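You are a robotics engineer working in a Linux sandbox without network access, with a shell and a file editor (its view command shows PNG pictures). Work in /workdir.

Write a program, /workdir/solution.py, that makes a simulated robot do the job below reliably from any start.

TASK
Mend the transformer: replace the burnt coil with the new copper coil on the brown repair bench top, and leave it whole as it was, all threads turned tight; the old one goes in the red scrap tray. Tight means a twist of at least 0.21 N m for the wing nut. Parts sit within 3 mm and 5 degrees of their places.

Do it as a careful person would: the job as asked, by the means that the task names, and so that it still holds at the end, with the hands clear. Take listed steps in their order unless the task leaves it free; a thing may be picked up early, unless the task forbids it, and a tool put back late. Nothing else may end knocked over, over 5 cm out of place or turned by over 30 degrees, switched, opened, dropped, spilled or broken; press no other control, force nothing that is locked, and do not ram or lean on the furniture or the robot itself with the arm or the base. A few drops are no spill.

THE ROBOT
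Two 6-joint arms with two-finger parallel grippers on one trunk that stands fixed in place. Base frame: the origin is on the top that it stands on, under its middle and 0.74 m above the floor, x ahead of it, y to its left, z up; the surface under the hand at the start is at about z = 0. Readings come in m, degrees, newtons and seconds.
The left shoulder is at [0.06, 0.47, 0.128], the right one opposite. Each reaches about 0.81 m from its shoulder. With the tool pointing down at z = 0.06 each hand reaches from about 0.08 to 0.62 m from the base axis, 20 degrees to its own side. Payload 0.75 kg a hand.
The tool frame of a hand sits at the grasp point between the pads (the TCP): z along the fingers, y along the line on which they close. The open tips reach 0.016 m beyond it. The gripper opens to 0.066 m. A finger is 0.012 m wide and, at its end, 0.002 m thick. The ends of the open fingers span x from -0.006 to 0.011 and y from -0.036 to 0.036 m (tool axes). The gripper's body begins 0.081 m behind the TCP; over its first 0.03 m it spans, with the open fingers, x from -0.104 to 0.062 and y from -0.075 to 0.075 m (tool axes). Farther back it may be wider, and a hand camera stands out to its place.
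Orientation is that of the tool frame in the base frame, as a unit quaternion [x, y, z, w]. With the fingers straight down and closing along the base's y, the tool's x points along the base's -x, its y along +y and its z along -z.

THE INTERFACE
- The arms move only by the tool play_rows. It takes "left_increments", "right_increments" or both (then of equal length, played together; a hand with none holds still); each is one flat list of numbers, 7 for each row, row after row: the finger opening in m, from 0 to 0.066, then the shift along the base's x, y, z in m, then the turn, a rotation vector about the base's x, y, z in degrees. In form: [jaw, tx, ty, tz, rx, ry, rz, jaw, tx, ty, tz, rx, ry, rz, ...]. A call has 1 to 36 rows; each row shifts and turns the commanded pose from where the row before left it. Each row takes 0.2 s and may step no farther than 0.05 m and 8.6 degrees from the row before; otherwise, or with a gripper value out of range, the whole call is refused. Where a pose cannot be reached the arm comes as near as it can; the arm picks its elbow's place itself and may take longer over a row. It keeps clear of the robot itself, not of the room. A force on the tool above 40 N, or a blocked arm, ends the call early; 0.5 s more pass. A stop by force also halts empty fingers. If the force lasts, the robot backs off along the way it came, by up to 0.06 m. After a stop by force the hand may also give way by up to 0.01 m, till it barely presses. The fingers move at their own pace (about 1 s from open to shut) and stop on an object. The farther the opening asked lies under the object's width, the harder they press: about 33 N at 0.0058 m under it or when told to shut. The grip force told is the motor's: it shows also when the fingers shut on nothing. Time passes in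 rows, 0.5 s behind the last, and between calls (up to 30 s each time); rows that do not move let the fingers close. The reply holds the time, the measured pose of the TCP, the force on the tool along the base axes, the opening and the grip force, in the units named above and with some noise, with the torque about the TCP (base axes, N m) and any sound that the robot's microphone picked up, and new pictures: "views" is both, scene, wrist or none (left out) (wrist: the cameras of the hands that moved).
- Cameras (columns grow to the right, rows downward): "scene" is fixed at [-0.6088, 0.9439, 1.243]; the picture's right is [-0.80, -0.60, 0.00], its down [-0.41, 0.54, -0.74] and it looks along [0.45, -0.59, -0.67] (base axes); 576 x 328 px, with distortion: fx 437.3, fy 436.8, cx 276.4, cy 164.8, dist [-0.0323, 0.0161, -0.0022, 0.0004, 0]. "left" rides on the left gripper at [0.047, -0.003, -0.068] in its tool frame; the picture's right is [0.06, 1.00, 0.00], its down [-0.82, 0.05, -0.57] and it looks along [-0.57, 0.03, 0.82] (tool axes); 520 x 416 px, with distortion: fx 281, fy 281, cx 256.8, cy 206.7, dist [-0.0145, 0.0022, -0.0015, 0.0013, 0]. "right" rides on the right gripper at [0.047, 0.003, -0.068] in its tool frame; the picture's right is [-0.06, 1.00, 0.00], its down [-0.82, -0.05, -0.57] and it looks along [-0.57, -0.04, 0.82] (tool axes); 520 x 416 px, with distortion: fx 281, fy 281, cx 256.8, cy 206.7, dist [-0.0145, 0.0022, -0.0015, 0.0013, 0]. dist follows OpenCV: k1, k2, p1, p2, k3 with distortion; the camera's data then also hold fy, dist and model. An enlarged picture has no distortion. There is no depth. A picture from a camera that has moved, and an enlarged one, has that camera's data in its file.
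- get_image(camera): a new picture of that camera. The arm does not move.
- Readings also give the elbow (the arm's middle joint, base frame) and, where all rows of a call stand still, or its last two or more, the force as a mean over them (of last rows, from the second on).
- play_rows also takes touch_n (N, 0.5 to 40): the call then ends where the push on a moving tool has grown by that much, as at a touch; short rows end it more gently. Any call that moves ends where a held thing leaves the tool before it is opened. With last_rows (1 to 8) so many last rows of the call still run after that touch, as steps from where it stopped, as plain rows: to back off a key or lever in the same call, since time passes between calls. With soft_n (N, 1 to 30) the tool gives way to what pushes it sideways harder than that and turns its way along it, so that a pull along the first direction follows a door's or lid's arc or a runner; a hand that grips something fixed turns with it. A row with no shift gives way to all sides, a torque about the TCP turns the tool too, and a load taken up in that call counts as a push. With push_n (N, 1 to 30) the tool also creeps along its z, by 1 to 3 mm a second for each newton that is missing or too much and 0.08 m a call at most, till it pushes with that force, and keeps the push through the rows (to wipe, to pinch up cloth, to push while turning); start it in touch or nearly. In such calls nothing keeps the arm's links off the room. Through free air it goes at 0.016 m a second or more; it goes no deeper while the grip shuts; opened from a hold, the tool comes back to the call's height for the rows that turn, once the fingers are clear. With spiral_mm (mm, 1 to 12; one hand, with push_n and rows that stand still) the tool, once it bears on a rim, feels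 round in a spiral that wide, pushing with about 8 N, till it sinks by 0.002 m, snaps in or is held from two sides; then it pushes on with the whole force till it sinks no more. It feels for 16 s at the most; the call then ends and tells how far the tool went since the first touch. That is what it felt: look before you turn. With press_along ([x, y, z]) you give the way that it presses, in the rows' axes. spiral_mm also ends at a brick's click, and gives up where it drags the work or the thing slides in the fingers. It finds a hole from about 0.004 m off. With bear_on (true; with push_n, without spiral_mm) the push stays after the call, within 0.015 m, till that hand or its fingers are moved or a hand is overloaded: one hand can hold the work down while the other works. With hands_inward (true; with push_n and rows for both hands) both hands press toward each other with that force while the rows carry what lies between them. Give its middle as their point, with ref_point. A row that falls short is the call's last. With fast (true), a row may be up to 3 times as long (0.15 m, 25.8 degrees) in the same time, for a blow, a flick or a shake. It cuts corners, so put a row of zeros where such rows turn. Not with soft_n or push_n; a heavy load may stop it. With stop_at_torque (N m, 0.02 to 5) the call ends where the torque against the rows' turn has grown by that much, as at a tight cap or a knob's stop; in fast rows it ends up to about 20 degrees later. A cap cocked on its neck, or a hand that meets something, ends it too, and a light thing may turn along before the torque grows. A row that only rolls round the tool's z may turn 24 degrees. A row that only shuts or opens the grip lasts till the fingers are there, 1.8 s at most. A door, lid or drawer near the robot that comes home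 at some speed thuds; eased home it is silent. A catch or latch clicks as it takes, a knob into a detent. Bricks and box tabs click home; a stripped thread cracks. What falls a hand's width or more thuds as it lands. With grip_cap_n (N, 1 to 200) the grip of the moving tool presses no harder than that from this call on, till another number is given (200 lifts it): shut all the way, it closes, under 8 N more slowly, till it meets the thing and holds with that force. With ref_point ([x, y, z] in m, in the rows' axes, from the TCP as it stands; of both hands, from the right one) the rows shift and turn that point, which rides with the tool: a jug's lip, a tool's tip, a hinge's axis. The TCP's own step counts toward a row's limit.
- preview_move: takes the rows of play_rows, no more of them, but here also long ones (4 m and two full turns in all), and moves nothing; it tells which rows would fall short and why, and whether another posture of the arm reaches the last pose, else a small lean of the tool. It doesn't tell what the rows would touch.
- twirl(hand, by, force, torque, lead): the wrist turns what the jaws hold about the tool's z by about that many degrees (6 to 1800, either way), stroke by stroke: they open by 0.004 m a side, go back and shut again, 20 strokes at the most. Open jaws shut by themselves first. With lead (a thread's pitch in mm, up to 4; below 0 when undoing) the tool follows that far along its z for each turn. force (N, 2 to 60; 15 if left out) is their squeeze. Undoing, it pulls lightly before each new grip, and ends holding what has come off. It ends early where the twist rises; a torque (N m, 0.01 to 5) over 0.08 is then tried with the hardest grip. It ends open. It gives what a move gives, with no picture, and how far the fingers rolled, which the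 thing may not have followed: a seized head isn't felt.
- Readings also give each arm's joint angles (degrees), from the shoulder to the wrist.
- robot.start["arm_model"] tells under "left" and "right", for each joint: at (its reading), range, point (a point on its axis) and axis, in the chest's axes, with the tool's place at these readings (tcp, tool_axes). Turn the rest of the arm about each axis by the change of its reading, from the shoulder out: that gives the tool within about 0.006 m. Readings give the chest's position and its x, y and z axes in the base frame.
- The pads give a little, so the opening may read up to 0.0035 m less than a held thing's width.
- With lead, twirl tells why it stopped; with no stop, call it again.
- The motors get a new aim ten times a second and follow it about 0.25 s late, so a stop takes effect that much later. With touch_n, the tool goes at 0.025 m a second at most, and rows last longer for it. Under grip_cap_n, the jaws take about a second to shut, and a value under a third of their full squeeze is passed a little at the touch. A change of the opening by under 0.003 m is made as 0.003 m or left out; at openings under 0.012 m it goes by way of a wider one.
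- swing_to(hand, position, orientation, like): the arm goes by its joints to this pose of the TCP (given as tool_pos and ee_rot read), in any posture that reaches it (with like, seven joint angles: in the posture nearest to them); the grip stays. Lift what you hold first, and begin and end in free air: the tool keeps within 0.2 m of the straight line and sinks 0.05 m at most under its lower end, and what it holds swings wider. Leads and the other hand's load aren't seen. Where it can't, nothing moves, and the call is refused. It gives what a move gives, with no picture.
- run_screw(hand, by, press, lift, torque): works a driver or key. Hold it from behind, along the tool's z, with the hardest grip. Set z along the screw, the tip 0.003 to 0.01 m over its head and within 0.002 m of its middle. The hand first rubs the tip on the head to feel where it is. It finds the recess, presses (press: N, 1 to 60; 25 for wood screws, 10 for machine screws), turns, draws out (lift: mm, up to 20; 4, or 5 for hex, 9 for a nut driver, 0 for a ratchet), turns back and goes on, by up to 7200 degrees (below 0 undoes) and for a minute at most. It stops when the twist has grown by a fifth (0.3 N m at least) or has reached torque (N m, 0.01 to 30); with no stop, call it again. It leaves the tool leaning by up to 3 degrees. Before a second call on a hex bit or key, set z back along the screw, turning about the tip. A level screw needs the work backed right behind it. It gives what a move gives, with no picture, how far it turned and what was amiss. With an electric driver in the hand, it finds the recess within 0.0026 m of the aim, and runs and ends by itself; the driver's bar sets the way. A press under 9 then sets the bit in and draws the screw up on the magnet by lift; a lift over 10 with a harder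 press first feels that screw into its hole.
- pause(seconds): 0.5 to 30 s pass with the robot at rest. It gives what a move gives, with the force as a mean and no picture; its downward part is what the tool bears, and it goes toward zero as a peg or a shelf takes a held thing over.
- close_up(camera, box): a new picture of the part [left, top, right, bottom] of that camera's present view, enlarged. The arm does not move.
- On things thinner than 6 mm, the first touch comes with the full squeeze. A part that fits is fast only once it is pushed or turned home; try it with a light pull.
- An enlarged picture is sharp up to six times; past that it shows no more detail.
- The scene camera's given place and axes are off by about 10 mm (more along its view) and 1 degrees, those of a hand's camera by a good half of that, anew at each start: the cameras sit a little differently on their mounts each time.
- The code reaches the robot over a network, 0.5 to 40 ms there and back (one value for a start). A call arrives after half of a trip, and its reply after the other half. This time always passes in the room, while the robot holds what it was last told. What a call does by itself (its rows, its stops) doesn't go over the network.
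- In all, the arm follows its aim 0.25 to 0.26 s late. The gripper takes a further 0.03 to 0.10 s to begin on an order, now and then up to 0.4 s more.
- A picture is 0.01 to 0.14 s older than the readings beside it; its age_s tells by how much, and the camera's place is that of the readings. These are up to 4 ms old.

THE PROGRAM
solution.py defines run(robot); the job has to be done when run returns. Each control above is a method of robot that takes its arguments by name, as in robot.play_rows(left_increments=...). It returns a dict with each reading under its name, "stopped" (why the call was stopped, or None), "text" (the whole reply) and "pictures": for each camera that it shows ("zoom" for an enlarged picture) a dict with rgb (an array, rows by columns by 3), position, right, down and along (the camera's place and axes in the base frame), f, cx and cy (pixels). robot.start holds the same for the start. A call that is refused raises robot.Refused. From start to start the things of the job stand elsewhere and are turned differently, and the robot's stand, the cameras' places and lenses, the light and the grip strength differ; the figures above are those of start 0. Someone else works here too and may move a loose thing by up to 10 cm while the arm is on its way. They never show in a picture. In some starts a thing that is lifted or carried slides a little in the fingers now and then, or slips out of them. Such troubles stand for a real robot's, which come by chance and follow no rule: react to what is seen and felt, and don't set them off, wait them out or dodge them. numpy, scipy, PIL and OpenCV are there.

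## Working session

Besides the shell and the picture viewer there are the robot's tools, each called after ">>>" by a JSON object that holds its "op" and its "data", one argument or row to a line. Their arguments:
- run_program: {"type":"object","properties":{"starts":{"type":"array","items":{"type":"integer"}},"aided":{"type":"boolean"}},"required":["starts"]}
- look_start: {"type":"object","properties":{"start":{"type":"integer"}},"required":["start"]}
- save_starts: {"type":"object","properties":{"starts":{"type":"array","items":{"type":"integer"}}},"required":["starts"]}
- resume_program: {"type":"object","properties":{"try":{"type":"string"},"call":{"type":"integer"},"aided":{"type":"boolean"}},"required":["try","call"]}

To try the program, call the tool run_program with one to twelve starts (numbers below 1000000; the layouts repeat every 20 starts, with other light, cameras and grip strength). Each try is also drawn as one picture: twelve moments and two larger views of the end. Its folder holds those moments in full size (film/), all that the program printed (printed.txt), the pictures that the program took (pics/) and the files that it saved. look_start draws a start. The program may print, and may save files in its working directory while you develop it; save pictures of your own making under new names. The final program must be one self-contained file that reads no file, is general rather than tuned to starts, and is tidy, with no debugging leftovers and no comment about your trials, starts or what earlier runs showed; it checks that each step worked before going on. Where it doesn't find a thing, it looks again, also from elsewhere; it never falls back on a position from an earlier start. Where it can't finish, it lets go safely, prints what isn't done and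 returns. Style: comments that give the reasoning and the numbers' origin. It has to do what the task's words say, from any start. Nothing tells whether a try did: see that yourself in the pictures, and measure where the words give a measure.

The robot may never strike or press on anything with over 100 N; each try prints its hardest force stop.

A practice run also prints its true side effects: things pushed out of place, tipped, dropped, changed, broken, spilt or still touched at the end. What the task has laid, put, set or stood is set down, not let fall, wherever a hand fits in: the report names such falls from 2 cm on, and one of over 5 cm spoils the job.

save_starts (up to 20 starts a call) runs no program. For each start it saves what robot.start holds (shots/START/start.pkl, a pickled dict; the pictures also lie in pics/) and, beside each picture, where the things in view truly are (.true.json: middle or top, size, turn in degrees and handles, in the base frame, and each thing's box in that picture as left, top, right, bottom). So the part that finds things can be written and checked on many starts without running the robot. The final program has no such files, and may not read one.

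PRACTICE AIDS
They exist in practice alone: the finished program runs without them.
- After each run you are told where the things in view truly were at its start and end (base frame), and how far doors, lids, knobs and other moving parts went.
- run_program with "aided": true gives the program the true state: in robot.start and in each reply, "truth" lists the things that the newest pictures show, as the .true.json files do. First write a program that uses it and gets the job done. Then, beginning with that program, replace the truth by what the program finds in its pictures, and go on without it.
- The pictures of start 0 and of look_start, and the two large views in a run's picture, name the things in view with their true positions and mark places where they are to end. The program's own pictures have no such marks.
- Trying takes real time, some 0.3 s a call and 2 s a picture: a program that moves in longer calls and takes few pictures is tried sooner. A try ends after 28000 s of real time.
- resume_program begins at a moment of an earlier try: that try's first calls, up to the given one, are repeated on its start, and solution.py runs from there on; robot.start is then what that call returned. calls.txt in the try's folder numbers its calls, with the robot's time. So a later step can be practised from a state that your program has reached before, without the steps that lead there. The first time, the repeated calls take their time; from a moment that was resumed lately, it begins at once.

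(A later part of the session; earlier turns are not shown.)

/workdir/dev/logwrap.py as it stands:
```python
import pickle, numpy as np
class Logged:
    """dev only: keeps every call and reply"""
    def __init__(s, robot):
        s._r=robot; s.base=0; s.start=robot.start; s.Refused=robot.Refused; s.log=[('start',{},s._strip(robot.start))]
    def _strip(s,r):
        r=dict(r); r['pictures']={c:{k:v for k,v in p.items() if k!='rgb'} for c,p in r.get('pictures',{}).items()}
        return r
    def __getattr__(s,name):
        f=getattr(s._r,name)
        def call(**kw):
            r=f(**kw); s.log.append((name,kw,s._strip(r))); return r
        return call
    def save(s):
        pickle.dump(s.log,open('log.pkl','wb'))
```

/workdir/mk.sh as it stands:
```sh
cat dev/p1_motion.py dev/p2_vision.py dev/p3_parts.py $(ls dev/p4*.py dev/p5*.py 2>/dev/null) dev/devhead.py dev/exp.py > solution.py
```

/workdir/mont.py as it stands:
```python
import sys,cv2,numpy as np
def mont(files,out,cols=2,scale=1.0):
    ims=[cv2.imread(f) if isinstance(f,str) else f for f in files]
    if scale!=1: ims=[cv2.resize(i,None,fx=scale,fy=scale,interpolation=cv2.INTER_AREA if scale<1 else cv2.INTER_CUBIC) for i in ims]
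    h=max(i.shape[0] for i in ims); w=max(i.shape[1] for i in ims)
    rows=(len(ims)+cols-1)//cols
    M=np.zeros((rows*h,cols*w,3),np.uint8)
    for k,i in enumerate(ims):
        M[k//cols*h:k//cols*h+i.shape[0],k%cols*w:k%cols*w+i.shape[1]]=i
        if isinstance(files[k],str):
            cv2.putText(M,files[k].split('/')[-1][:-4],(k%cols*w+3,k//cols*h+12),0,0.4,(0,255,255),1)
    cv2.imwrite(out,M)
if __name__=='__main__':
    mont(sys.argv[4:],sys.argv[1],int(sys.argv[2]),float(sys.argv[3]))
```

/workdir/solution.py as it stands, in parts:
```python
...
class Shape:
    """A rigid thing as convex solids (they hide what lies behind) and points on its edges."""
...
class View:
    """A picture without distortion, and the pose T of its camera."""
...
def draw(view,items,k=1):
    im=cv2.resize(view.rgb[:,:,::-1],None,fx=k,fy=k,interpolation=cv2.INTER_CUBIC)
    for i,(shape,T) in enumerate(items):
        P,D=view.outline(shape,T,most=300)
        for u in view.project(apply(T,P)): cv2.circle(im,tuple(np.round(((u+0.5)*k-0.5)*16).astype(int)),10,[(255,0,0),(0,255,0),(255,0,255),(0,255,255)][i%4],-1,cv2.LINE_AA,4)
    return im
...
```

```bash
cd /workdir && head -62 runs/023_start3/printed.txt | cut -c1-170; ls runs/023_start3/*.jpg | tr '\n' ' ' | sed 's/runs.023_start3.//g' | cut -c1-500
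```

```text
[360 524]    load 0.86 n508 [-0.03 -3.03  1.07  0.57  0.17  0.24] in hand [ 2.11 -0.02 -1.21 -0.17  0.51 -0.23]
[360 524]    core 0.81 n229 [-0.46 -0.66  0.7   0.23 -0.25 -0.02]
[365 529]    load 0.87 n509 [-0.05 -0.02 -0.01  0.02  0.14  0.24] in hand [ 2.14 -0.02 -1.2  -0.14  0.53 -0.24]
[365 529]    core 0.81 n240 [ 0.08  0.    0.05  0.07 -0.14 -0.09]
[378 546]    load 0.90 n508 [-0.02 -0.18  0.07 -0.01 -0.04  0.22] in hand [ 2.31 -0.03 -1.26  0.04  0.52 -0.22]
[378 546]    core 0.74 n214 [ 0.15  0.13  0.03 -0.05  0.15  0.06]
[378 546] align 8 [ 0.37  0.15 -0.3   0.42 -0.21 -0.02]
[382 549]    load 0.91 n502 [-0.04  0.   -0.13 -0.95  0.18  0.12] in hand [ 2.1   0.   -1.13 -0.18 -0.42 -0.11]
[382 549] entered [0. 0.] 9.699913403616367 4.484113352153632 1.321335518130259 [ 0.6  1.8 -5.7]
[383 551] down None [-1.19  0.76  4.48  0.3  -0.11  0.01] [ 0.5  4.6 -4.1]
[384 552]    dip from 84.1 went 4.3 [-1.7 -9.1 -8.5]
[385 554]    dip from 79.9 went 0.8 [-0.9 -4.7 -5.3]
[385 554] rests at 79.05531404939316 [-0.79  0.66 -0.56 -0.53 -0.13  0.11]
[390 558]    core 0.69 n670 [-0.06  0.25  0.15  0.09 -0.02  0.07]
[390 558]    see laminated bar 0.94 n476 [-0.33  0.08 -0.55 -0.17 -0.07 -0.12] off seat [ -0.08  -0.33  -0.55  -0.27  -0.1  179.88]
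== checkpoint fitB call 390 t 558.1
[393 567]    see clamp channel 0.94 n512 [-1.18 -0.67 -0.4   0.79 -0.38 -0.01]
[398 572]    see clamp channel 0.94 n535 [-0.57  0.25  0.45  0.08 -0.13 -0.02]
[402 578] gripped clamp channel 2 0.0348 26.5 [-0.02 -0.18 -0.45  0.36  0.04 -0.17]
[403 580] lifted None [-0.92  2.13 30.8   0.28  0.08  0.07] lead [ 0.01 -1.4  -0.17  0.15  0.1   0.09] F [-3.1  4.9 -2.6] J [ 0.   -0.39 -0.26 -0.01  0.   -0.  ]
[405 580]    load 0.83 n560 [-0.17 -0.02  0.02 -0.18  0.17  0.18] in hand [-0.15 -0.01 -0.47 -0.2   0.03 -0.18]
== checkpoint chan2 call 405 t 580.1
[409 589]    load 0.84 n557 [-0.08 -2.83  0.93  0.71  0.05  0.1 ] in hand [ 2.83 -0.08 -1.42 -0.05  0.74 -0.1 ]
[409 589]    core 0.84 n146 [-0.35 -0.51  0.63  0.01 -0.18 -0.05]
[412 592]    load 0.89 n553 [-0.09 -1.06 -0.02  0.01  0.19  0.1 ] in hand [ 3.89 -0.05 -1.41 -0.19  0.75 -0.11]
[412 592]    core 0.80 n125 [ 0.49 -0.17  0.57  0.19 -0.14 -0.04]
[426 609]    load 0.70 n555 [-0.1   0.05 -0.   -0.    0.18  0.08] in hand [ 3.84 -0.06 -1.41 -0.18  0.75 -0.08]
[426 609] align 7 [-0.32 -0.12 -0.66 -0.26  0.06  0.13]
[430 612]    load 0.71 n543 [-0.05 -0.11 -0.2  -1.01  0.17  0.04] in hand [ 3.73 -0.01 -1.2  -0.17 -0.25 -0.04]
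[430 612] entered [0. 0.] 9.594026514520682 3.515633601131769 1.753925759620416 [-0.2  1.2 -2. ]
[431 614] down None [-0.23 -0.45  2.68  0.04  0.08 -0.13] [-0.8 -3.2 -5.6]
[432 616]    dip from 90.3 went 4.1 [-1.6 -5.7 -3.9]
[433 617]    dip from 86.3 went -0.0 [-2.6 -7.5 -1.3]
[433 617] rests at 86.2879420425635 [-0.26 -0.58 -1.34 -0.43  0.2  -0.1 ]
[438 621]    core 0.60 n614 [-0.3   0.2  -0.72 -0.23  0.08 -0.19]
[438 621]    see clamp channel 0.72 n502 [ 0.07 -0.13 -0.02  0.04 -0.12  0.03] off seat [   0.13    0.07   -0.02   -0.06    0.18 -179.97]
== checkpoint fitC call 438 t 620.9
[441 626]    see wing nut 0.64 n336 [-1.61 -0.8  -0.83  0.15 -0.04  0.33]
[445 630]    see wing nut 0.64 n356 [ 0.02 -0.12  0.03 -0.18  0.02  0.01]
[448 635] gripped wing nut 1 0.0313 32.7 [ 0.1   0.04 -0.78  0.12 -0.12  0.04]
[449 638] lifted None [ 0.34 -0.5  30.31  0.11 -0.19  0.2 ] lead [-0.02 -0.46 -0.32  0.1   0.09  0.15] F [-1.2 -0.4  0. ] J [ 0.   -0.23 -0.23 -0.01  0.    0.  ]
[451 638]    load 0.73 n514 [ 0.13  0.41  0.5  -0.18  0.18 -0.1 ] in hand [-0.37 -0.03 -1.29 -0.09 -0.4   0.09]
== checkpoint nutR2 call 451 t 637.5
[454 645]    load 0.76 n515 [ 0.01 -0.04  0.05 -0.1   0.11 -0.08] in hand [-0.34 -0.02 -1.34 -0.1  -0.29  0.08]
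[454 645]    core 0.75 n402 [1.18 0.27 2.38 0.01 0.58 0.03]
[461 652]    load 0.75 n515 [-0.   -0.04 -0.01 -0.11 -0.09 -0.06] in hand [-0.36 -0.01 -1.33 -0.12 -0.37  0.05]
[461 652]    core 0.75 n394 [ 0.16  0.07 -0.42 -0.03  0.07 -0.04]
[461 652] align 5 [-0.12  0.08 -1.02 -0.46  0.93 -0.73]
[463 655] entered [0. 0.] 11.604020742790766 6.977559358527591 0.0 [-0.8  0.1 -1.5]
[464 657]    dip from 106.7 went 3.8 [-0.3 -2.9  1.3]
[465 659]    dip from 102.9 went 0.1 [-1.5 -6.2  7.2]
[465 659] rests at 102.80805008672911 [-1.35 -0.14  4.14 -2.1  -0.3   0.95]
== checkpoint fitR call 465 t 658.9
[466 661] stroke -195 None w 0.031 F [-2.7 -7.9  2.3] T 0.09 [-0.53  0.78 -1.25 -2.18  0.43  0.92]
[469 664]    core 0.69 n489 [ 0.37  0.09 -0.39  0.23  0.37  0.02]
[469 664]    see wing nut 0.70 n371 [-1.27  0.4   1.31 -0.4  -1.47  0.92] off seat [ -0.41  -1.27   4.58   1.51  -0.21 -14.55]
[473 670]    met 2.8 2
[474 672] stroke -180 None w 0.0316 F [-2.2 -0.2  0.3] T 0.1 [-1.6   0.57  1.37  0.22  0.51  0.08]
[477 675]    core 0.68 n498 [ 0.08 -0.25 -0.01  0.01  0.1  -0.1 ]
[477 675]    see wing nut 0.69 n369 [-1.26  0.44 -0.02 -0.41 -1.44 -0.49] off seat [ -0.44  -1.26   4.06  -0.34  -2.14 164.83]
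[478 677]    met 2.2 0
[479 680] stroke -180 None w 0.0316 F [-2.4 -0.6 -0.1] T 0.11 [-1.63  0.53  1.82  0.22  0.6   0.31]
v0360_load.jpg v0365_load.jpg v0378_load.jpg v0382_load.jpg v0390_see.jpg v0393_see.jpg v0398_see.jpg v0405_load.jpg v0409_load.jpg v0412_load.jpg v0426_load.jpg v0430_load.jpg v0438_see.jpg v0441_see.jpg v0445_see.jpg v0451_load.jpg v0454_load.jpg v0461_load.jpg v0469_see.jpg v0477_see.jpg v0482_see.jpg v0487_see.jpg v0493_see.jpg v0498_see.jpg v0503_see.jpg v0508_see.jpg v0513_see.jpg 
```

```bash
cd /workdir && cat > dev/t8.py <<'E'
import sys,runpy
g=runpy.run_path('/workdir/solution.py'); globals().update({k:v for k,v in g.items() if not k.startswith('__')})
from mont import mont
def load(f):
    u=g['_U'](open(f,'rb')); vs,items,h=u.load(); out=[]
    for rgb,f_,c,T,sol in vs:
        v=View(dict(rgb=rgb,f=f_,cx=c[0],cy=c[1],position=T[:3,3],right=T[:3,0],down=T[:3,1],along=T[:3,2])); v.cover.solids=sol; out.append(v)
    its=[]
    for sol,e,T in items:
        s=Shape(); s.solids=sol; s.edges=e.astype(float); its.append((s,T))
    return out,its,h
if __name__=='__main__':
    ims=[]
    for f in sys.argv[1:]:
        vs,its,h=load(f)
        for v in vs:
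            v.cover.solids=v.cover.solids[:4]; ims.append(draw(v,its,1.7*520/v.size[0]))
    mont(ims,'/tmp/m.png',2)
E
PYTHONPATH=/workdir python3 dev/t8.py runs/023_start3/v0461_load.pkl runs/023_start3/v0513_see.pkl
```

```text
Traceback (most recent call last):
  File "/workdir/dev/t8.py", line 2, in <module>
    g=runpy.run_path('/workdir/solution.py'); globals().update({k:v for k,v in g.items() if not k.startswith('__')})
  File "/workdir/solution.py", line 2, in <module>
    import cv2
ModuleNotFoundError: No module named 'cv2'
```

View /tmp/m.png

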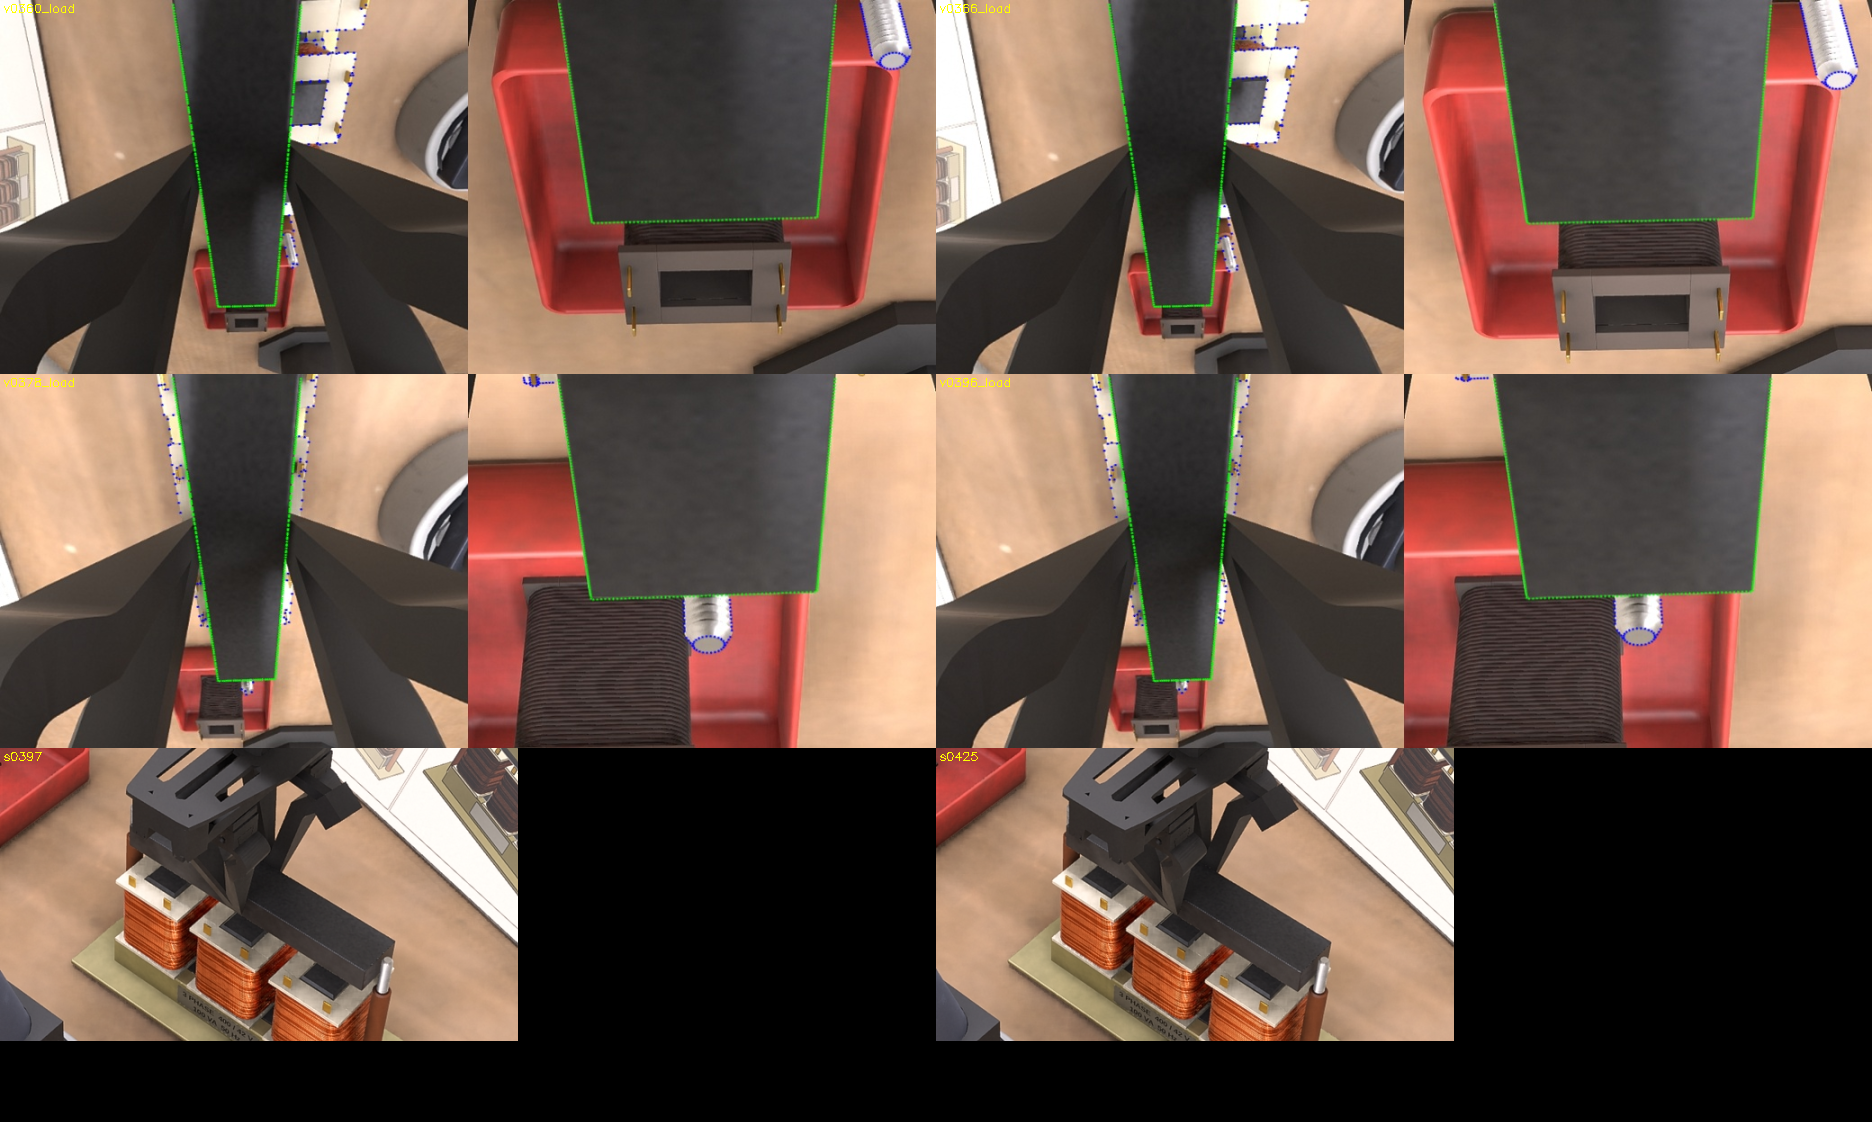

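```bash
cd /workdir && wc -l dev/*.py mk.sh && cat dev/p1_motion.py
```

```text
   10 dev/a1.py
   21 dev/a2.py
   22 dev/a3.py
   46 dev/devhead.py
   43 dev/exp.py
   37 dev/exp_job.py
   33 dev/kin0.py
   19 dev/kin1.py
   14 dev/kin2.py
   21 dev/kin3.py
   15 dev/logwrap.py
   28 dev/model0.py
  252 dev/p1_motion.py
  271 dev/p2_vision.py
   75 dev/p3_parts.py
  242 dev/p4_cell.py
  283 dev/p5_job.py
   20 dev/t1.py
   29 dev/t2.py
   19 dev/t3.py
   22 dev/t4.py
   24 dev/t5.py
   76 dev/t6.py
   14 dev/t7.py
   18 dev/t8.py
   12 dev/util.py
    1 mk.sh
 1667 total
import numpy as np
import cv2
from scipy.spatial import ConvexHull
from scipy.spatial.transform import Rotation as Rot

MM = 0.001
DEG = np.pi / 180
OPEN = 0.066
ROW_UNITS = np.array([1, 1, 1, DEG, DEG, DEG])


class Failed(Exception):
    """A step could not be made to work."""


# ---------------------------------------------------------------- poses

def rot(v):
    return cv2.Rodrigues(np.asarray(v, float).reshape(3))[0]


def rotvec(R):
    return Rot.from_matrix(R[:3, :3]).as_rotvec()


def pose(p=(0, 0, 0), R=None):
    T = np.eye(4)
    T[:3, 3] = p
    if R is not None:
        T[:3, :3] = R[:3, :3]
    return T


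def inv(T):
    return pose(-T[:3, :3].T @ T[:3, 3], T[:3, :3].T)


def apply(T, P):
    return np.asarray(P, float) @ T[:3, :3].T + T[:3, 3]


def rz(a):
    return rot([0, 0, a])


def yaw_of(T):
    return np.arctan2(T[1, 0], T[0, 0])


def wrap(a, period=2 * np.pi):
    return (a + period / 2) % period - period / 2


def shifted(T, d):
    return pose(T[:3, 3] + d, T)


def gap(A, B):
    """Shift and turn, along the base axes, that lead from pose A to pose B."""
    return np.r_[B[:3, 3] - A[:3, 3], rotvec(B[:3, :3] @ A[:3, :3].T)]


def moved(T, d):
    return pose(T[:3, 3] + d[:3], rot(d[3:]) @ T[:3, :3])


def down(p, heading):
    """Tool pointing down at p; its camera looks along the given heading."""
    return pose(p, rz(heading) @ np.diag([-1.0, 1.0, -1.0]))


# ---------------------------------------------------------------- arms

class Arm:
    JOINTS = [0, 1, 3, 4, 5, 6]
    EDGES = np.array([[-0.15, -0.4, -0.8, -0.2, -0.25, -0.22], [0.15, 0.15, 0.1, 0.2, 0.25, 0.22]]) * DEG
    STIFFNESS = np.array([80.0, 80.0, 80.0, 11.0, 11.0, 11.0])

    def __init__(self, cell, side):
        self.cell, self.side = cell, side
        start = cell.robot.start
        model = start['arm_model'][side]
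        chest = np.array(start['chest position'])
        self.q_at = np.radians(model['at'])[self.JOINTS]
        self.limits = np.radians(model['range'])[self.JOINTS]
        self.points = np.array(model['point'])[self.JOINTS] + chest
        axes = np.array(model['axis'])[self.JOINTS]
        self.axes = axes / np.linalg.norm(axes, axis=1)[:, None]
        self.tool_at = pose(np.array(model['tcp']) + chest,
                            Rot.from_matrix(np.array(model['tool_axes']).T).as_matrix())
        self.shoulder = self.points[1]
        self.jaw, self.weight = OPEN, 0.0
        self.read(start)
        self.command, self.learned = self.T, np.zeros((2, 6))

    def chain(self, q):
        """Tool pose and Jacobian at the joint angles q."""
        T = np.eye(4)
        points, axes = np.empty((6, 3)), np.empty((6, 3))
        for j in range(6):
            points[j], axes[j] = apply(T, self.points[j]), T[:3, :3] @ self.axes[j]
            R = rot(self.axes[j] * (q[j] - self.q_at[j]))
            T = T @ pose(self.points[j] - R @ self.points[j], R)
        T = T @ self.tool_at
        return T, np.vstack([np.cross(axes, T[:3, 3] - points).T, axes.T])

    def fk(self, q):
        return self.chain(q)[0]

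    def ik(self, T, q):
        q = q.copy()
        for _ in range(40):
            now, J = self.chain(q)
            e = gap(now, T)
            if np.abs(e).max() < 1e-6:
                break
            step = np.linalg.solve(J.T @ J + 1e-5 * np.eye(6), J.T @ e)
            q += step * min(1.0, 0.3 / np.abs(step).max())
        return q

    def read(self, reply):
        s = self.side
        q = np.radians(reply[s + '_joint angles'])[self.JOINTS]
        told = pose(reply[s + '_tool_pos'], Rot.from_quat(reply[s + '_ee_rot']).as_matrix())
        T, J = self.chain(q)
        w = np.r_[[1 / (0.1 * MM)] * 3, [1 / (0.12 * DEG)] * 3]
        A = np.vstack([J * w[:, None], np.eye(6) / (0.1 * DEG)])
        self.q = q + np.linalg.lstsq(A, np.r_[gap(T, told) * w, np.zeros(6)], rcond=None)[0]
        self.T = self.fk(self.q)
        self.force = np.array(reply.get(s + '_mean force', reply[s + '_wrist_force']))
        self.torque = np.array(reply[s + '_torque'])
        self.width = reply[s + '_grip_width']
        self.squeeze = reply[s + '_gripper_force']

    def rows(self, rows, **options):
        """Play rows of (opening, shift, turn in radians) and keep track of the commanded pose."""
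        flat, wanted, command = [], self.command, self.command
        for row in rows:
            # Steps count in tenths of a millimetre; what is rounded off one is made up in the next.
            wanted = moved(wanted, row[1:])
            step = (gap(command, wanted) / ROW_UNITS).round(4)
            command = moved(command, step * ROW_UNITS)
            flat += [float(row[0]), *step.tolist()]
        reply = self.cell.call('play_rows', **{self.side + '_increments': flat}, **options)
        self.jaw, self.command = rows[-1][0], command
        if reply['stopped']:
            self.sync()
        return reply['stopped']

    def sync(self):
        """Rows only shift the commanded pose. A swing to where the arm is sets it outright."""
        T = self.led(self.q, 0)
        try:
            self.cell.call('swing_to', hand=self.side, position=T[:3, 3].tolist(),
                           orientation=Rot.from_matrix(T[:3, :3]).as_quat().tolist(),
                           like=np.insert(np.degrees(self.q), 2, 0).tolist())
        except self.cell.robot.Refused:
            T = self.T
        self.command = T

    def polar(self, T):
        """Azimuth and distance from the shoulder, and the wrist's twist away from that azimuth."""
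        dx, dy = T[:2, 3] - self.shoulder[:2]
        azimuth = np.arctan2(dy, dx)
        return azimuth, np.hypot(dx, dy), wrap(np.arctan2(-T[0, 1], T[1, 1]) - azimuth)

    def stretch(self, T):
        """Distance from the shoulder to the wrist."""
        return np.linalg.norm(apply(T @ inv(self.tool_at), self.points[4]) - self.shoulder)

    def led(self, q, way):
        """The pose to command so that the joints go to q (way: -1 or 1) or stay there (way: 0)."""
        T, J = self.chain(q)
        low, high = self.EDGES + self.learned
        low[1] -= 3.9 * DEG * self.polar(T)[1]
        return self.fk(q + (low + high) / 2 + way * (high - low) / 2 + self.weight * J[2] / self.STIFFNESS)

    def aim(self, poses, **options):
        """Command these poses in turn, within the limits for a row (0.05 m, 8.6 degrees)."""
        rows = []
        for a, b in zip([self.command] + poses, poses):
            d = gap(a, b)
            n = 1 + int(max(np.linalg.norm(d[:3]) / 0.049, np.linalg.norm(d[3:]) / (8.5 * DEG)))
            rows += [np.r_[self.jaw, d / n]] * n
        for k in range(0, len(rows), 36):
            stopped = self.rows(rows[k:k + 36], **options)
            if stopped:
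                return stopped
        return None

    def roll_rows(self, angle, step, jaw):
        """Rows that turn the last joint alone; a positive angle is counter-clockwise from above."""
        n = 1 + int(abs(angle) / step)
        return [np.r_[jaw, 0, 0, 0, -self.command[:3, 2] * angle / n]] * n

    def track(self, path, **options):
        """Lead the joints through path, one band ahead of them, and leave the aim where they end."""
        poses, way, last = [], np.zeros(6), self.q
        for q in path:
            way = np.clip(way + (q - last) / (0.15 * DEG), -1, 1)
            poses.append(self.led(q, way))
            last = q
        return self.aim(poses + [poses[-1], poses[-1], self.led(last, 0)], **options)

    def go(self, *stations, step=0.025, **options):
        """Straight lines through the given readings."""
        path, T = [self.q], self.T
        for station in stations:
            d = gap(T, station)
            n = int(max(1, np.ceil(np.linalg.norm(d[:3]) / step), np.ceil(np.linalg.norm(d[3:]) / (6 * DEG))))
            for k in range(1, n + 1):
                path.append(self.ik(moved(T, d * k / n), path[-1]))
            T = station
        return self.track(path[1:], **options)

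    def dip(self, depth, rows=1, **options):
        """Down (or up) by the shoulder alone. Returns how far the tool went."""
        start = self.T[2, 3]
        turn = np.eye(6)[1] * -depth / self.chain(self.q)[1][2, 1]
        self.track([self.q + turn * (k + 1) / rows for k in range(rows)], **options)
        return start - self.T[2, 3]

    def relax(self):
        return self.aim([self.led(self.q, 0)])

    def settle(self, T, tol=0.3 * MM, tol_z=1.5 * MM, tilt=1 * DEG, yaw=1 * DEG, tries=16, point=(0, 0, 0)):
        w = 1 / np.r_[tol, tol, tol_z, tilt, tilt, yaw]
        goal = T @ pose(point)
        for k in range(tries):
            now, J = self.chain(self.q)
            e = gap(now @ pose(point), goal) * w
            if np.hypot(*e[:2]) < 1 and np.abs(e[2:]).max() < 1:
                return k
            J[:3] += np.cross(J[3:].T, now[:3, :3] @ point).T
            A = J * w[:, None]
            best = None
            for mask in range(1, 64):
                use = [j for j in range(6) if mask >> j & 1]
                dq = np.zeros(6)
                dq[use] = np.linalg.lstsq(A[:, use], e, rcond=None)[0]
                risk = (0.08 * DEG + 0.15 * np.abs(dq[use])) * np.linalg.norm(A[:, use], axis=0)
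                cost = np.sum((e - A @ dq) ** 2) + 0.3 * np.sum(risk ** 2)
                if best is None or cost < best[0]:
                    best = cost, dq
            dq = np.clip(best[1], -2 * DEG, 2 * DEG)
            way, before = np.sign(dq), self.q
            self.aim([self.led(before + dq, way)] * 3 + [self.led(before + dq, 0)])
            got = self.q - before
            lesson = 0.4 * (dq - got) + 0.03 * DEG * way * (got * way < 0.25 * np.abs(dq))
            most = np.array([0.6, 1.5, 1.2, 0.6, 1.0, 0.6]) * DEG
            self.learned = np.clip(0.97 * self.learned + lesson * [way <= 0, way >= 0], -most, most)
        return -1
```

```bash
cd /workdir && cat dev/p2_vision.py dev/p3_parts.py
```

```text
# ---------------------------------------------------------------- shapes

class Shape:
    """A rigid thing as convex solids (they hide what lies behind) and points on its edges."""

    def __init__(self):
        self.solids = []
        self.edges = np.zeros((0, 14))

    def line(self, a, b, n1, n2, smooth=False, spacing=0.5 * MM):
        a, b = np.asarray(a, float), np.asarray(b, float)
        length = np.linalg.norm(b - a)
        n = max(1, int(round(length / spacing)))
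        at = a + np.outer((np.arange(n) + 0.5) / n, b - a)
        rest = np.r_[(b - a) / length, n1, n2, smooth, length / n]
        self.edges = np.vstack([self.edges, np.hstack([at, np.tile(rest, (n, 1))])])
        return self

    def prism(self, outline, z0, z1, T=np.eye(4), smooth=False, edges='tbs', taper=1.0):
        """A convex outline (counter-clockwise, mm) drawn out from z0 to z1 (mm)."""
        low = np.c_[outline, np.full(len(outline), z0)] * MM
        high = np.c_[np.asarray(outline) * taper, np.full(len(outline), z1)] * MM
        sides = np.cross(np.roll(low, -1, 0) - low, high - low)
        sides /= np.linalg.norm(sides, axis=1)[:, None]
        up = np.array([0.0, 0.0, 1.0])
        part = Shape()
        for k in range(len(low)):
            nxt = (k + 1) % len(low)
            if 't' in edges:
                part.line(high[k], high[nxt], up, sides[k])
            if 'b' in edges:
                part.line(low[k], low[nxt], -up, sides[k])
            if 's' in edges:
                part.line(low[k], high[k], sides[k - 1], sides[k], smooth)
        normals = np.vstack([sides, up, -up])
        part.solids.append(np.c_[normals, np.sum(normals * np.vstack([low, high[0], low[0]]), 1)])
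        return self.add(part, T)

    def box(self, x, y, z, **options):
        return self.prism([(x[0], y[0]), (x[1], y[0]), (x[1], y[1]), (x[0], y[1])], *z, **options)

    def round(self, radius, z0, z1, **options):
        a = np.arange(24) * np.pi / 12
        return self.prism(radius * np.c_[np.cos(a), np.sin(a)], z0, z1, smooth=True, **options)

    def hull(self, points):
        planes = np.unique(ConvexHull(points).equations.round(7), axis=0)
        self.solids.append(planes * [1, 1, 1, -1])
        return self

    def add(self, other, T=np.eye(4), edges=True):
        R = T[:3, :3]
        for planes in other.solids:
            normals = planes[:, :3] @ R.T
            self.solids.append(np.c_[normals, planes[:, 3] + normals @ T[:3, 3]])
        if edges:
            e = other.edges
            self.edges = np.vstack([self.edges, np.hstack(
                [apply(T, e[:, :3]), e[:, 3:6] @ R.T, e[:, 6:9] @ R.T, e[:, 9:12] @ R.T, e[:, 12:]])])
        return self

    def hides(self, eye, P, grow=-0.15 * MM):
        """Which of the points P lie behind one of the solids, seen from eye."""
        hidden = np.zeros(len(P), bool)
        for planes in self.solids:
            outside = planes[:, :3] @ eye - planes[:, 3] - grow
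            rate = (P - eye) @ planes[:, :3].T
            t = -outside / np.where(np.abs(rate) < 1e-12, 1e-12, rate)
            enter = np.where(rate < 0, t, 0).max(1)
            leave = np.where(rate >= 0, t, 1).min(1)
            hidden |= np.maximum(enter, 0) < np.minimum(leave, 1)
        return hidden


# ---------------------------------------------------------------- pictures

class View:
    """A picture without distortion, and the pose T of its camera."""

    def __init__(self, picture):
        self.f, self.c = picture['f'], np.array([picture['cx'], picture['cy']])
        rgb = np.ascontiguousarray(picture['rgb'], np.uint8)
        if picture.get('dist') is not None:
            K = np.array([[self.f, 0, self.c[0]], [0, picture.get('fy', self.f), self.c[1]], [0, 0, 1]])
            square = np.array([[self.f, 0, self.c[0]], [0, self.f, self.c[1]], [0, 0, 1]])
            maps = cv2.initUndistortRectifyMap(K, np.array(picture['dist'], float), None, square,
                                               rgb.shape[1::-1], cv2.CV_32FC1)
            rgb = cv2.remap(rgb, *maps, cv2.INTER_CUBIC, borderMode=cv2.BORDER_REPLICATE)
        self.rgb = rgb
        self.size = np.array(rgb.shape[1::-1])
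        axes = np.array([picture['right'], picture['down'], picture['along']], float).T
        self.T = pose(picture['position'], Rot.from_matrix(axes).as_matrix())
        self.smooth = cv2.GaussianBlur(rgb.astype(np.float32), (0, 0), 0.7)
        self.cover = Shape()
        self._maps = None

    def project(self, P):
        C = (np.asarray(P, float) - self.T[:3, 3]) @ self.T[:3, :3]
        return self.f * C[..., :2] / np.maximum(C[..., 2:], 1e-3) + self.c

    def inside(self, uv, margin=3):
        return np.all((uv > margin) & (uv < self.size - 1 - margin), -1)

    def on_level(self, uv, z):
        """Where the rays through these pixels meet the level z."""
        uv = np.asarray(uv, float)
        rays = np.concatenate([(uv - self.c) / self.f, np.ones(uv.shape[:-1] + (1,))], -1) @ self.T[:3, :3].T
        return self.T[:3, 3] + rays * ((z - self.T[2, 3]) / np.minimum(rays[..., 2:], -1e-3))

    def distance_maps(self):
        """For each of 12 directions, the distance to the nearest edge that runs that way."""
        if self._maps is None:
            image = np.log(cv2.GaussianBlur(self.smooth, (0, 0), 0.7) + 25)
            gx, gy = cv2.Sobel(image, -1, 1, 0) / 8, cv2.Sobel(image, -1, 0, 1) / 8
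            pick = np.argmax(gx ** 2 + gy ** 2, 2)[..., None]
            gx, gy = (np.take_along_axis(g, pick, 2)[..., 0] for g in (gx, gy))
            edge = cv2.Canny((gx * 4000).astype(np.int16), (gy * 4000).astype(np.int16),
                             0.012 * 4000, 0.03 * 4000, L2gradient=True) > 0
            angle = np.arctan2(gy, gx)
            self._maps = np.array([cv2.distanceTransform(
                np.uint8(~(edge & (np.abs(wrap(angle - k * np.pi / 12, np.pi)) < 14 * DEG))),
                cv2.DIST_L2, 3) for k in range(12)]).clip(0, 100)
        return self._maps

    def outline(self, shape, T, most=500, clip=True):
        """Points on the edges of the shape at T that this view shows, evenly spread."""
        e = shape.edges
        eye = apply(inv(T), self.T[:3, 3])
        ray = eye - e[:, :3]
        ray /= np.linalg.norm(ray, axis=1)[:, None]
        face1, face2 = np.sum(ray * e[:, 6:9], 1) > 0, np.sum(ray * e[:, 9:12], 1) > 0
        e = e[np.where(e[:, 12] > 0, face1 != face2, face1 | face2)]
        P = apply(T, e[:, :3])
        uv = self.project(P)
        keep = (self.inside(uv) if clip else True) & ((P - self.T[:3, 3]) @ self.T[:3, 2] > 0.02)
        pixels = np.linalg.norm(self.project(P + e[:, 3:6] @ T[:3, :3].T * e[:, 13:]) - uv, axis=1) * keep
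        step = max(2.5, pixels.sum() / (2 * most))
        e = e[np.diff(np.floor(np.r_[0, np.cumsum(pixels)] / step)) > 0]
        e = e[~shape.hides(eye, e[:, :3])]
        e = e[~self.cover.hides(self.T[:3, 3], apply(T, e[:, :3]), grow=0.3 * MM)]
        return e[:, :3], e[:, 3:6]

    def normals(self, P, D):
        uv = self.project(P)
        along = self.project(P + 0.1 * MM * D) - uv
        along /= np.linalg.norm(along, axis=-1, keepdims=True) + 1e-12
        return uv, np.stack([-along[..., 1], along[..., 0]], -1)

    def steps_across(self, uv, normal, reach):
        """The strongest colour steps across each edge point: offsets (pixels) and merits (0 to 1)."""
        s = np.arange(-reach - 2, reach + 3, dtype=np.float32)
        along = np.c_[normal[:, 1], -normal[:, 0]]
        profile = 0
        for t in (-1.5, 0, 1.5):
            at = ((uv + t * along)[:, None] + s[None, :, None] * normal[:, None]).astype(np.float32)
            profile = profile + cv2.remap(self.smooth, at[..., 0], at[..., 1], cv2.INTER_LINEAR,
                                          borderMode=cv2.BORDER_REPLICATE) / 3
        slope = np.linalg.norm(profile[:, 2:] - profile[:, :-2], axis=2) / 2
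        left, mid, right = slope[:, :-2], slope[:, 1:-1], slope[:, 2:]
        contrast = mid / (profile[:, 2:-2].mean(2) + 40)
        merit = np.where((mid > left) & (mid >= right), contrast ** 2 / (contrast ** 2 + 0.05 ** 2), 0)
        offset = s[2:-2] + 0.5 * (left - right) / np.minimum(left - 2 * mid + right, -1e-6)
        top = np.argsort(-merit, 1)[:, :4]
        merit = np.take_along_axis(merit, top, 1)
        return np.where(merit > 0, np.take_along_axis(offset, top, 1), 0), merit


class Fit:
    """The pose of a shape that best lays its edges on those of some views.

    The pose is the guess, shifted and turned about the pivot; spread gives the doubt about
    these six numbers (base axes), as standard deviations or as a covariance.
    """

    def __init__(self, shape, views, guess, spread, pivot=None):
        self.shape, self.views, self.guess = shape, views, guess
        self.pivot = guess[:3, 3] if pivot is None else np.asarray(pivot, float)
        spread = np.asarray(spread, float)
        self.prior = np.diag(spread ** 2) if spread.ndim == 1 else spread
        self.weight = np.linalg.inv(self.prior)
        self.x = np.zeros(6)
        self.cov, self.match, self.count = self.prior, 0.0, 0

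    def at(self, x):
        R = rot(x[3:])
        return pose(self.pivot + x[:3] - R @ self.pivot, R) @ self.guess

    @property
    def T(self):
        return self.at(self.x)

    def search(self, number=1500, keep=3):
        """A swarm of poses, drawn from the doubt and bred toward the picture's edges."""
        rng = np.random.default_rng(0)
        root = np.linalg.cholesky(self.prior)
        sets = []
        for view in self.views:
            P, D = view.outline(self.shape, self.guess, most=220 // len(self.views))
            if len(P) > 5:
                P, D = apply(self.guess, P), D @ self.guess[:3, :3].T
                sets.append((view, P - self.pivot, D))
        if not sets:
            return self

        def cost(X, cut):
            R = Rot.from_rotvec(X[:, 3:]).as_matrix().transpose(0, 2, 1)
            total = []
            for view, P, D in sets:
                uv, normal = view.normals(P @ R + (self.pivot + X[:, None, :3]), D @ R)
                bins = np.round(np.arctan2(normal[..., 1], normal[..., 0]) * 12 / np.pi).astype(int) % 12
                pixel = np.clip(np.round(uv), 0, view.size - 1).astype(int)
                d = np.minimum(view.distance_maps()[bins, pixel[..., 1], pixel[..., 0]] / cut, 1)
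                total.append(np.where(view.inside(uv, 0), d, 0.8))
            return np.hstack(total).mean(1) + 0.002 * np.sum(X @ self.weight * X, 1)

        X = rng.normal(size=(number, 6)) @ root.T
        view, P, D = sets[0]
        blur = np.median(np.linalg.norm(view.project(P.mean(0) @ Rot.from_rotvec(X[:, 3:]).as_matrix().transpose(0, 2, 1)
                                                     + self.pivot + X[:, :3]) - view.project(P.mean(0) + self.pivot), axis=1))
        cut = max(0.35 * blur, 5.0)
        for _ in range(7):
            best = X[np.argsort(cost(X, cut))[:30]]
            mix = best[rng.integers(30, size=(3, number // 3))]
            X = np.vstack([best, mix[0] + 0.5 * (mix[1] - mix[2]) * rng.uniform(0.2, 1.2, (number // 3, 1))
                           + 0.04 * rng.normal(size=(number // 3, 6)) @ root.T])
            cut = max(0.7 * cut, 3.0)
        results = []
        for x in X[np.argsort(cost(X, 3.0))[:keep * 8:8]]:
            self.x = x
            self.refine()
            results.append((self.match - 0.002 * self.x @ self.weight @ self.x, len(results),
                            self.x, self.cov, self.match, self.count))
        self.x, self.cov, self.match, self.count = max(results)[2:]
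        return self

    def refine(self, widths=(3.0, 1.5, 0.9)):
        """Gauss-Newton on the edge offsets; each point leans to the steps near it."""
        for width in widths:
            rows, offsets, merits = [], [], []
            T = self.T
            for view in self.views:
                P, D = view.outline(self.shape, T)
                if len(P) == 0:
                    continue
                P = apply(T, P)
                uv, normal = view.normals(P, D @ T[:3, :3].T)
                offset, merit = view.steps_across(uv, normal, int(3 * width + 1))
                depth = (P - view.T[:3, 3]) @ view.T[:3, 2]
                g = np.c_[normal * view.f, -np.sum(normal * (uv - view.c), 1)] / depth[:, None] @ view.T[:3, :3].T
                rows.append(np.c_[g, np.cross(P - self.pivot - self.x[:3], g)])
                offsets.append(offset)
                merits.append(merit)
            if not rows:
                self.match, self.count = 0.0, 0
                return self
            A, offset, merit = np.vstack(rows), np.vstack(offsets), np.vstack(merits)
            # Neighbouring points err alike, so all together count as some 60 at the most.
            worth = min(0.3, 60 / len(A)) / max(0.6, 0.6 * width) ** 2
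            dx = np.zeros(6)
            for _ in range(8):
                like = merit * np.exp(-0.5 * ((offset - (A @ dx)[:, None]) / width) ** 2)
                share = like / (like.sum(1, keepdims=True) + 0.15)
                H = worth * (A.T * share.sum(1)) @ A + self.weight
                dx = np.linalg.solve(H, worth * A.T @ np.sum(share * offset, 1) - self.weight @ self.x)
            self.x = np.r_[self.x[:3] + dx[:3], rotvec(rot(dx[3:]) @ rot(self.x[3:]))]
            self.cov, self.count = np.linalg.inv(H), len(A)
            self.match = float(np.mean(np.max(
                merit * np.exp(-0.5 * ((offset - (A @ dx)[:, None]) / 1.2) ** 2), 1)))
        return self


# ---------------------------------------------------------------- the parts (mm)

def at(x, y=0.0, z=0.0, turn=0.0):
    return pose(np.array([x, y, z]) * MM, rz(turn))


STUD_X, STUD_TOP, SLEEVE_TOP = 86, 114, 92
COIL_Z, LEG_TOP, BAR_Z, CHANNEL_Z, NUT_Z = 26, 80, 80, 88, 99


def coil_shape():
    s = Shape().box((-23, 23), (-26, 26), (0, 2.5)).box((-23, 23), (-26, 26), (49.5, 52))
    corners = ((1, 1), (-1, 1), (-1, -1), (1, -1))
    winding = [(a * 14.3 + 7.5 * np.cos(t), b * 17.3 + 7.5 * np.sin(t))
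               for k, (a, b) in enumerate(corners) for t in (k + np.arange(5) / 4) * np.pi / 2]
    s.prism(winding, 2.5, 49.5, smooth=True, edges='s')
    bore = [np.array([a * 11.5, b * 14.5, 52]) * MM for a, b in corners]
    for k, (a, b) in enumerate(corners):
        s.line(bore[k - 1], bore[k], (0, 0, 1), (0, 0, 1))
        s.box((-2.5, 2.5), (-0.5, 0.5), (52, 59), T=at(13 * a, 23 * b), edges='ts')
    return s


def nut_shape():
    s = Shape().round(6.58, 0, 7.1)
    wing = [(5, 1.2), (11, 3.5), (16.3, 8.5), (16.4, 14), (14, 17), (10, 16), (5.5, 7.5)]
    for turn in (-np.pi / 2, np.pi / 2):
        s.prism(np.array(wing) * 1.012, -1.5, 1.5, T=pose(R=rz(turn) @ rot([np.pi / 2, 0, 0])))
    return s


def channel_shape():
    s = Shape().box((-100, 100), (-17.5, 17.5), (8, 11), edges='ts')
    for y in ((15, 17.5), (-17.5, -15)):
        s.box((-100, 100), y, (0, 8), edges='bs')
    return s


def stud_shape():
    s = Shape().round(5, 4.5, SLEEVE_TOP).round(3, SLEEVE_TOP, STUD_TOP - 1.5, edges='s')
    return s.round(3, STUD_TOP - 1.5, STUD_TOP, taper=2 / 3, edges='ts')


def leg_shape():
    return Shape().box((-11, 11), (-14, 14), (COIL_Z, LEG_TOP), edges='ts')


def core_shape():
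    s = Shape().box((-100, 100), (-42, 42), (0, 4.5)).box((-77, 77), (-14.5, 14.5), (4.5, COIL_Z), edges='')
    for y in ((14.5, 24.5), (-24.5, -14.5)):
        s.box((-80, 80), y, (4.5, COIL_Z))
    for end in (-1, 1):
        s.add(STUD, at(end * STUD_X)).add(COIL, at(end * 55, 0, COIL_Z))
    return s


def finger_shape(width):
    s = Shape()
    near, far, outer = (8.82, -0.1, 16), (-1.14, -0.16, 16), (8.82, 1.46, 16)
    for side in (-1, 1):
        def place(points):
            return (np.array(points, float) * MM + [0, width / 2, 0]) * [1, side, 1]
        for a, b in ((near, far), (outer, (14.32, 14.01, -12)), (far, (-19.97, 5.15, -35))):
            s.line(*place([a, b]), (1, 0, 0), (0, 0, -1))
        s.hull(place([near, far, outer, (-1.14, 1.46, 16)]
                     + [(x, y, -45) for x in (-23.7, 20.8) for y in (6.2, 28.8)]))
        s.hull(place([(x, y, z) for x in (-20, 22) for y in (8, 70) for z in (-50, -24)]))
    return s


COIL, NUT, CHANNEL, STUD, LEG = coil_shape(), nut_shape(), channel_shape(), stud_shape(), leg_shape()
BAR = Shape().box((-80, 80), (-14, 14), (0, 16))
CORE = core_shape()
```

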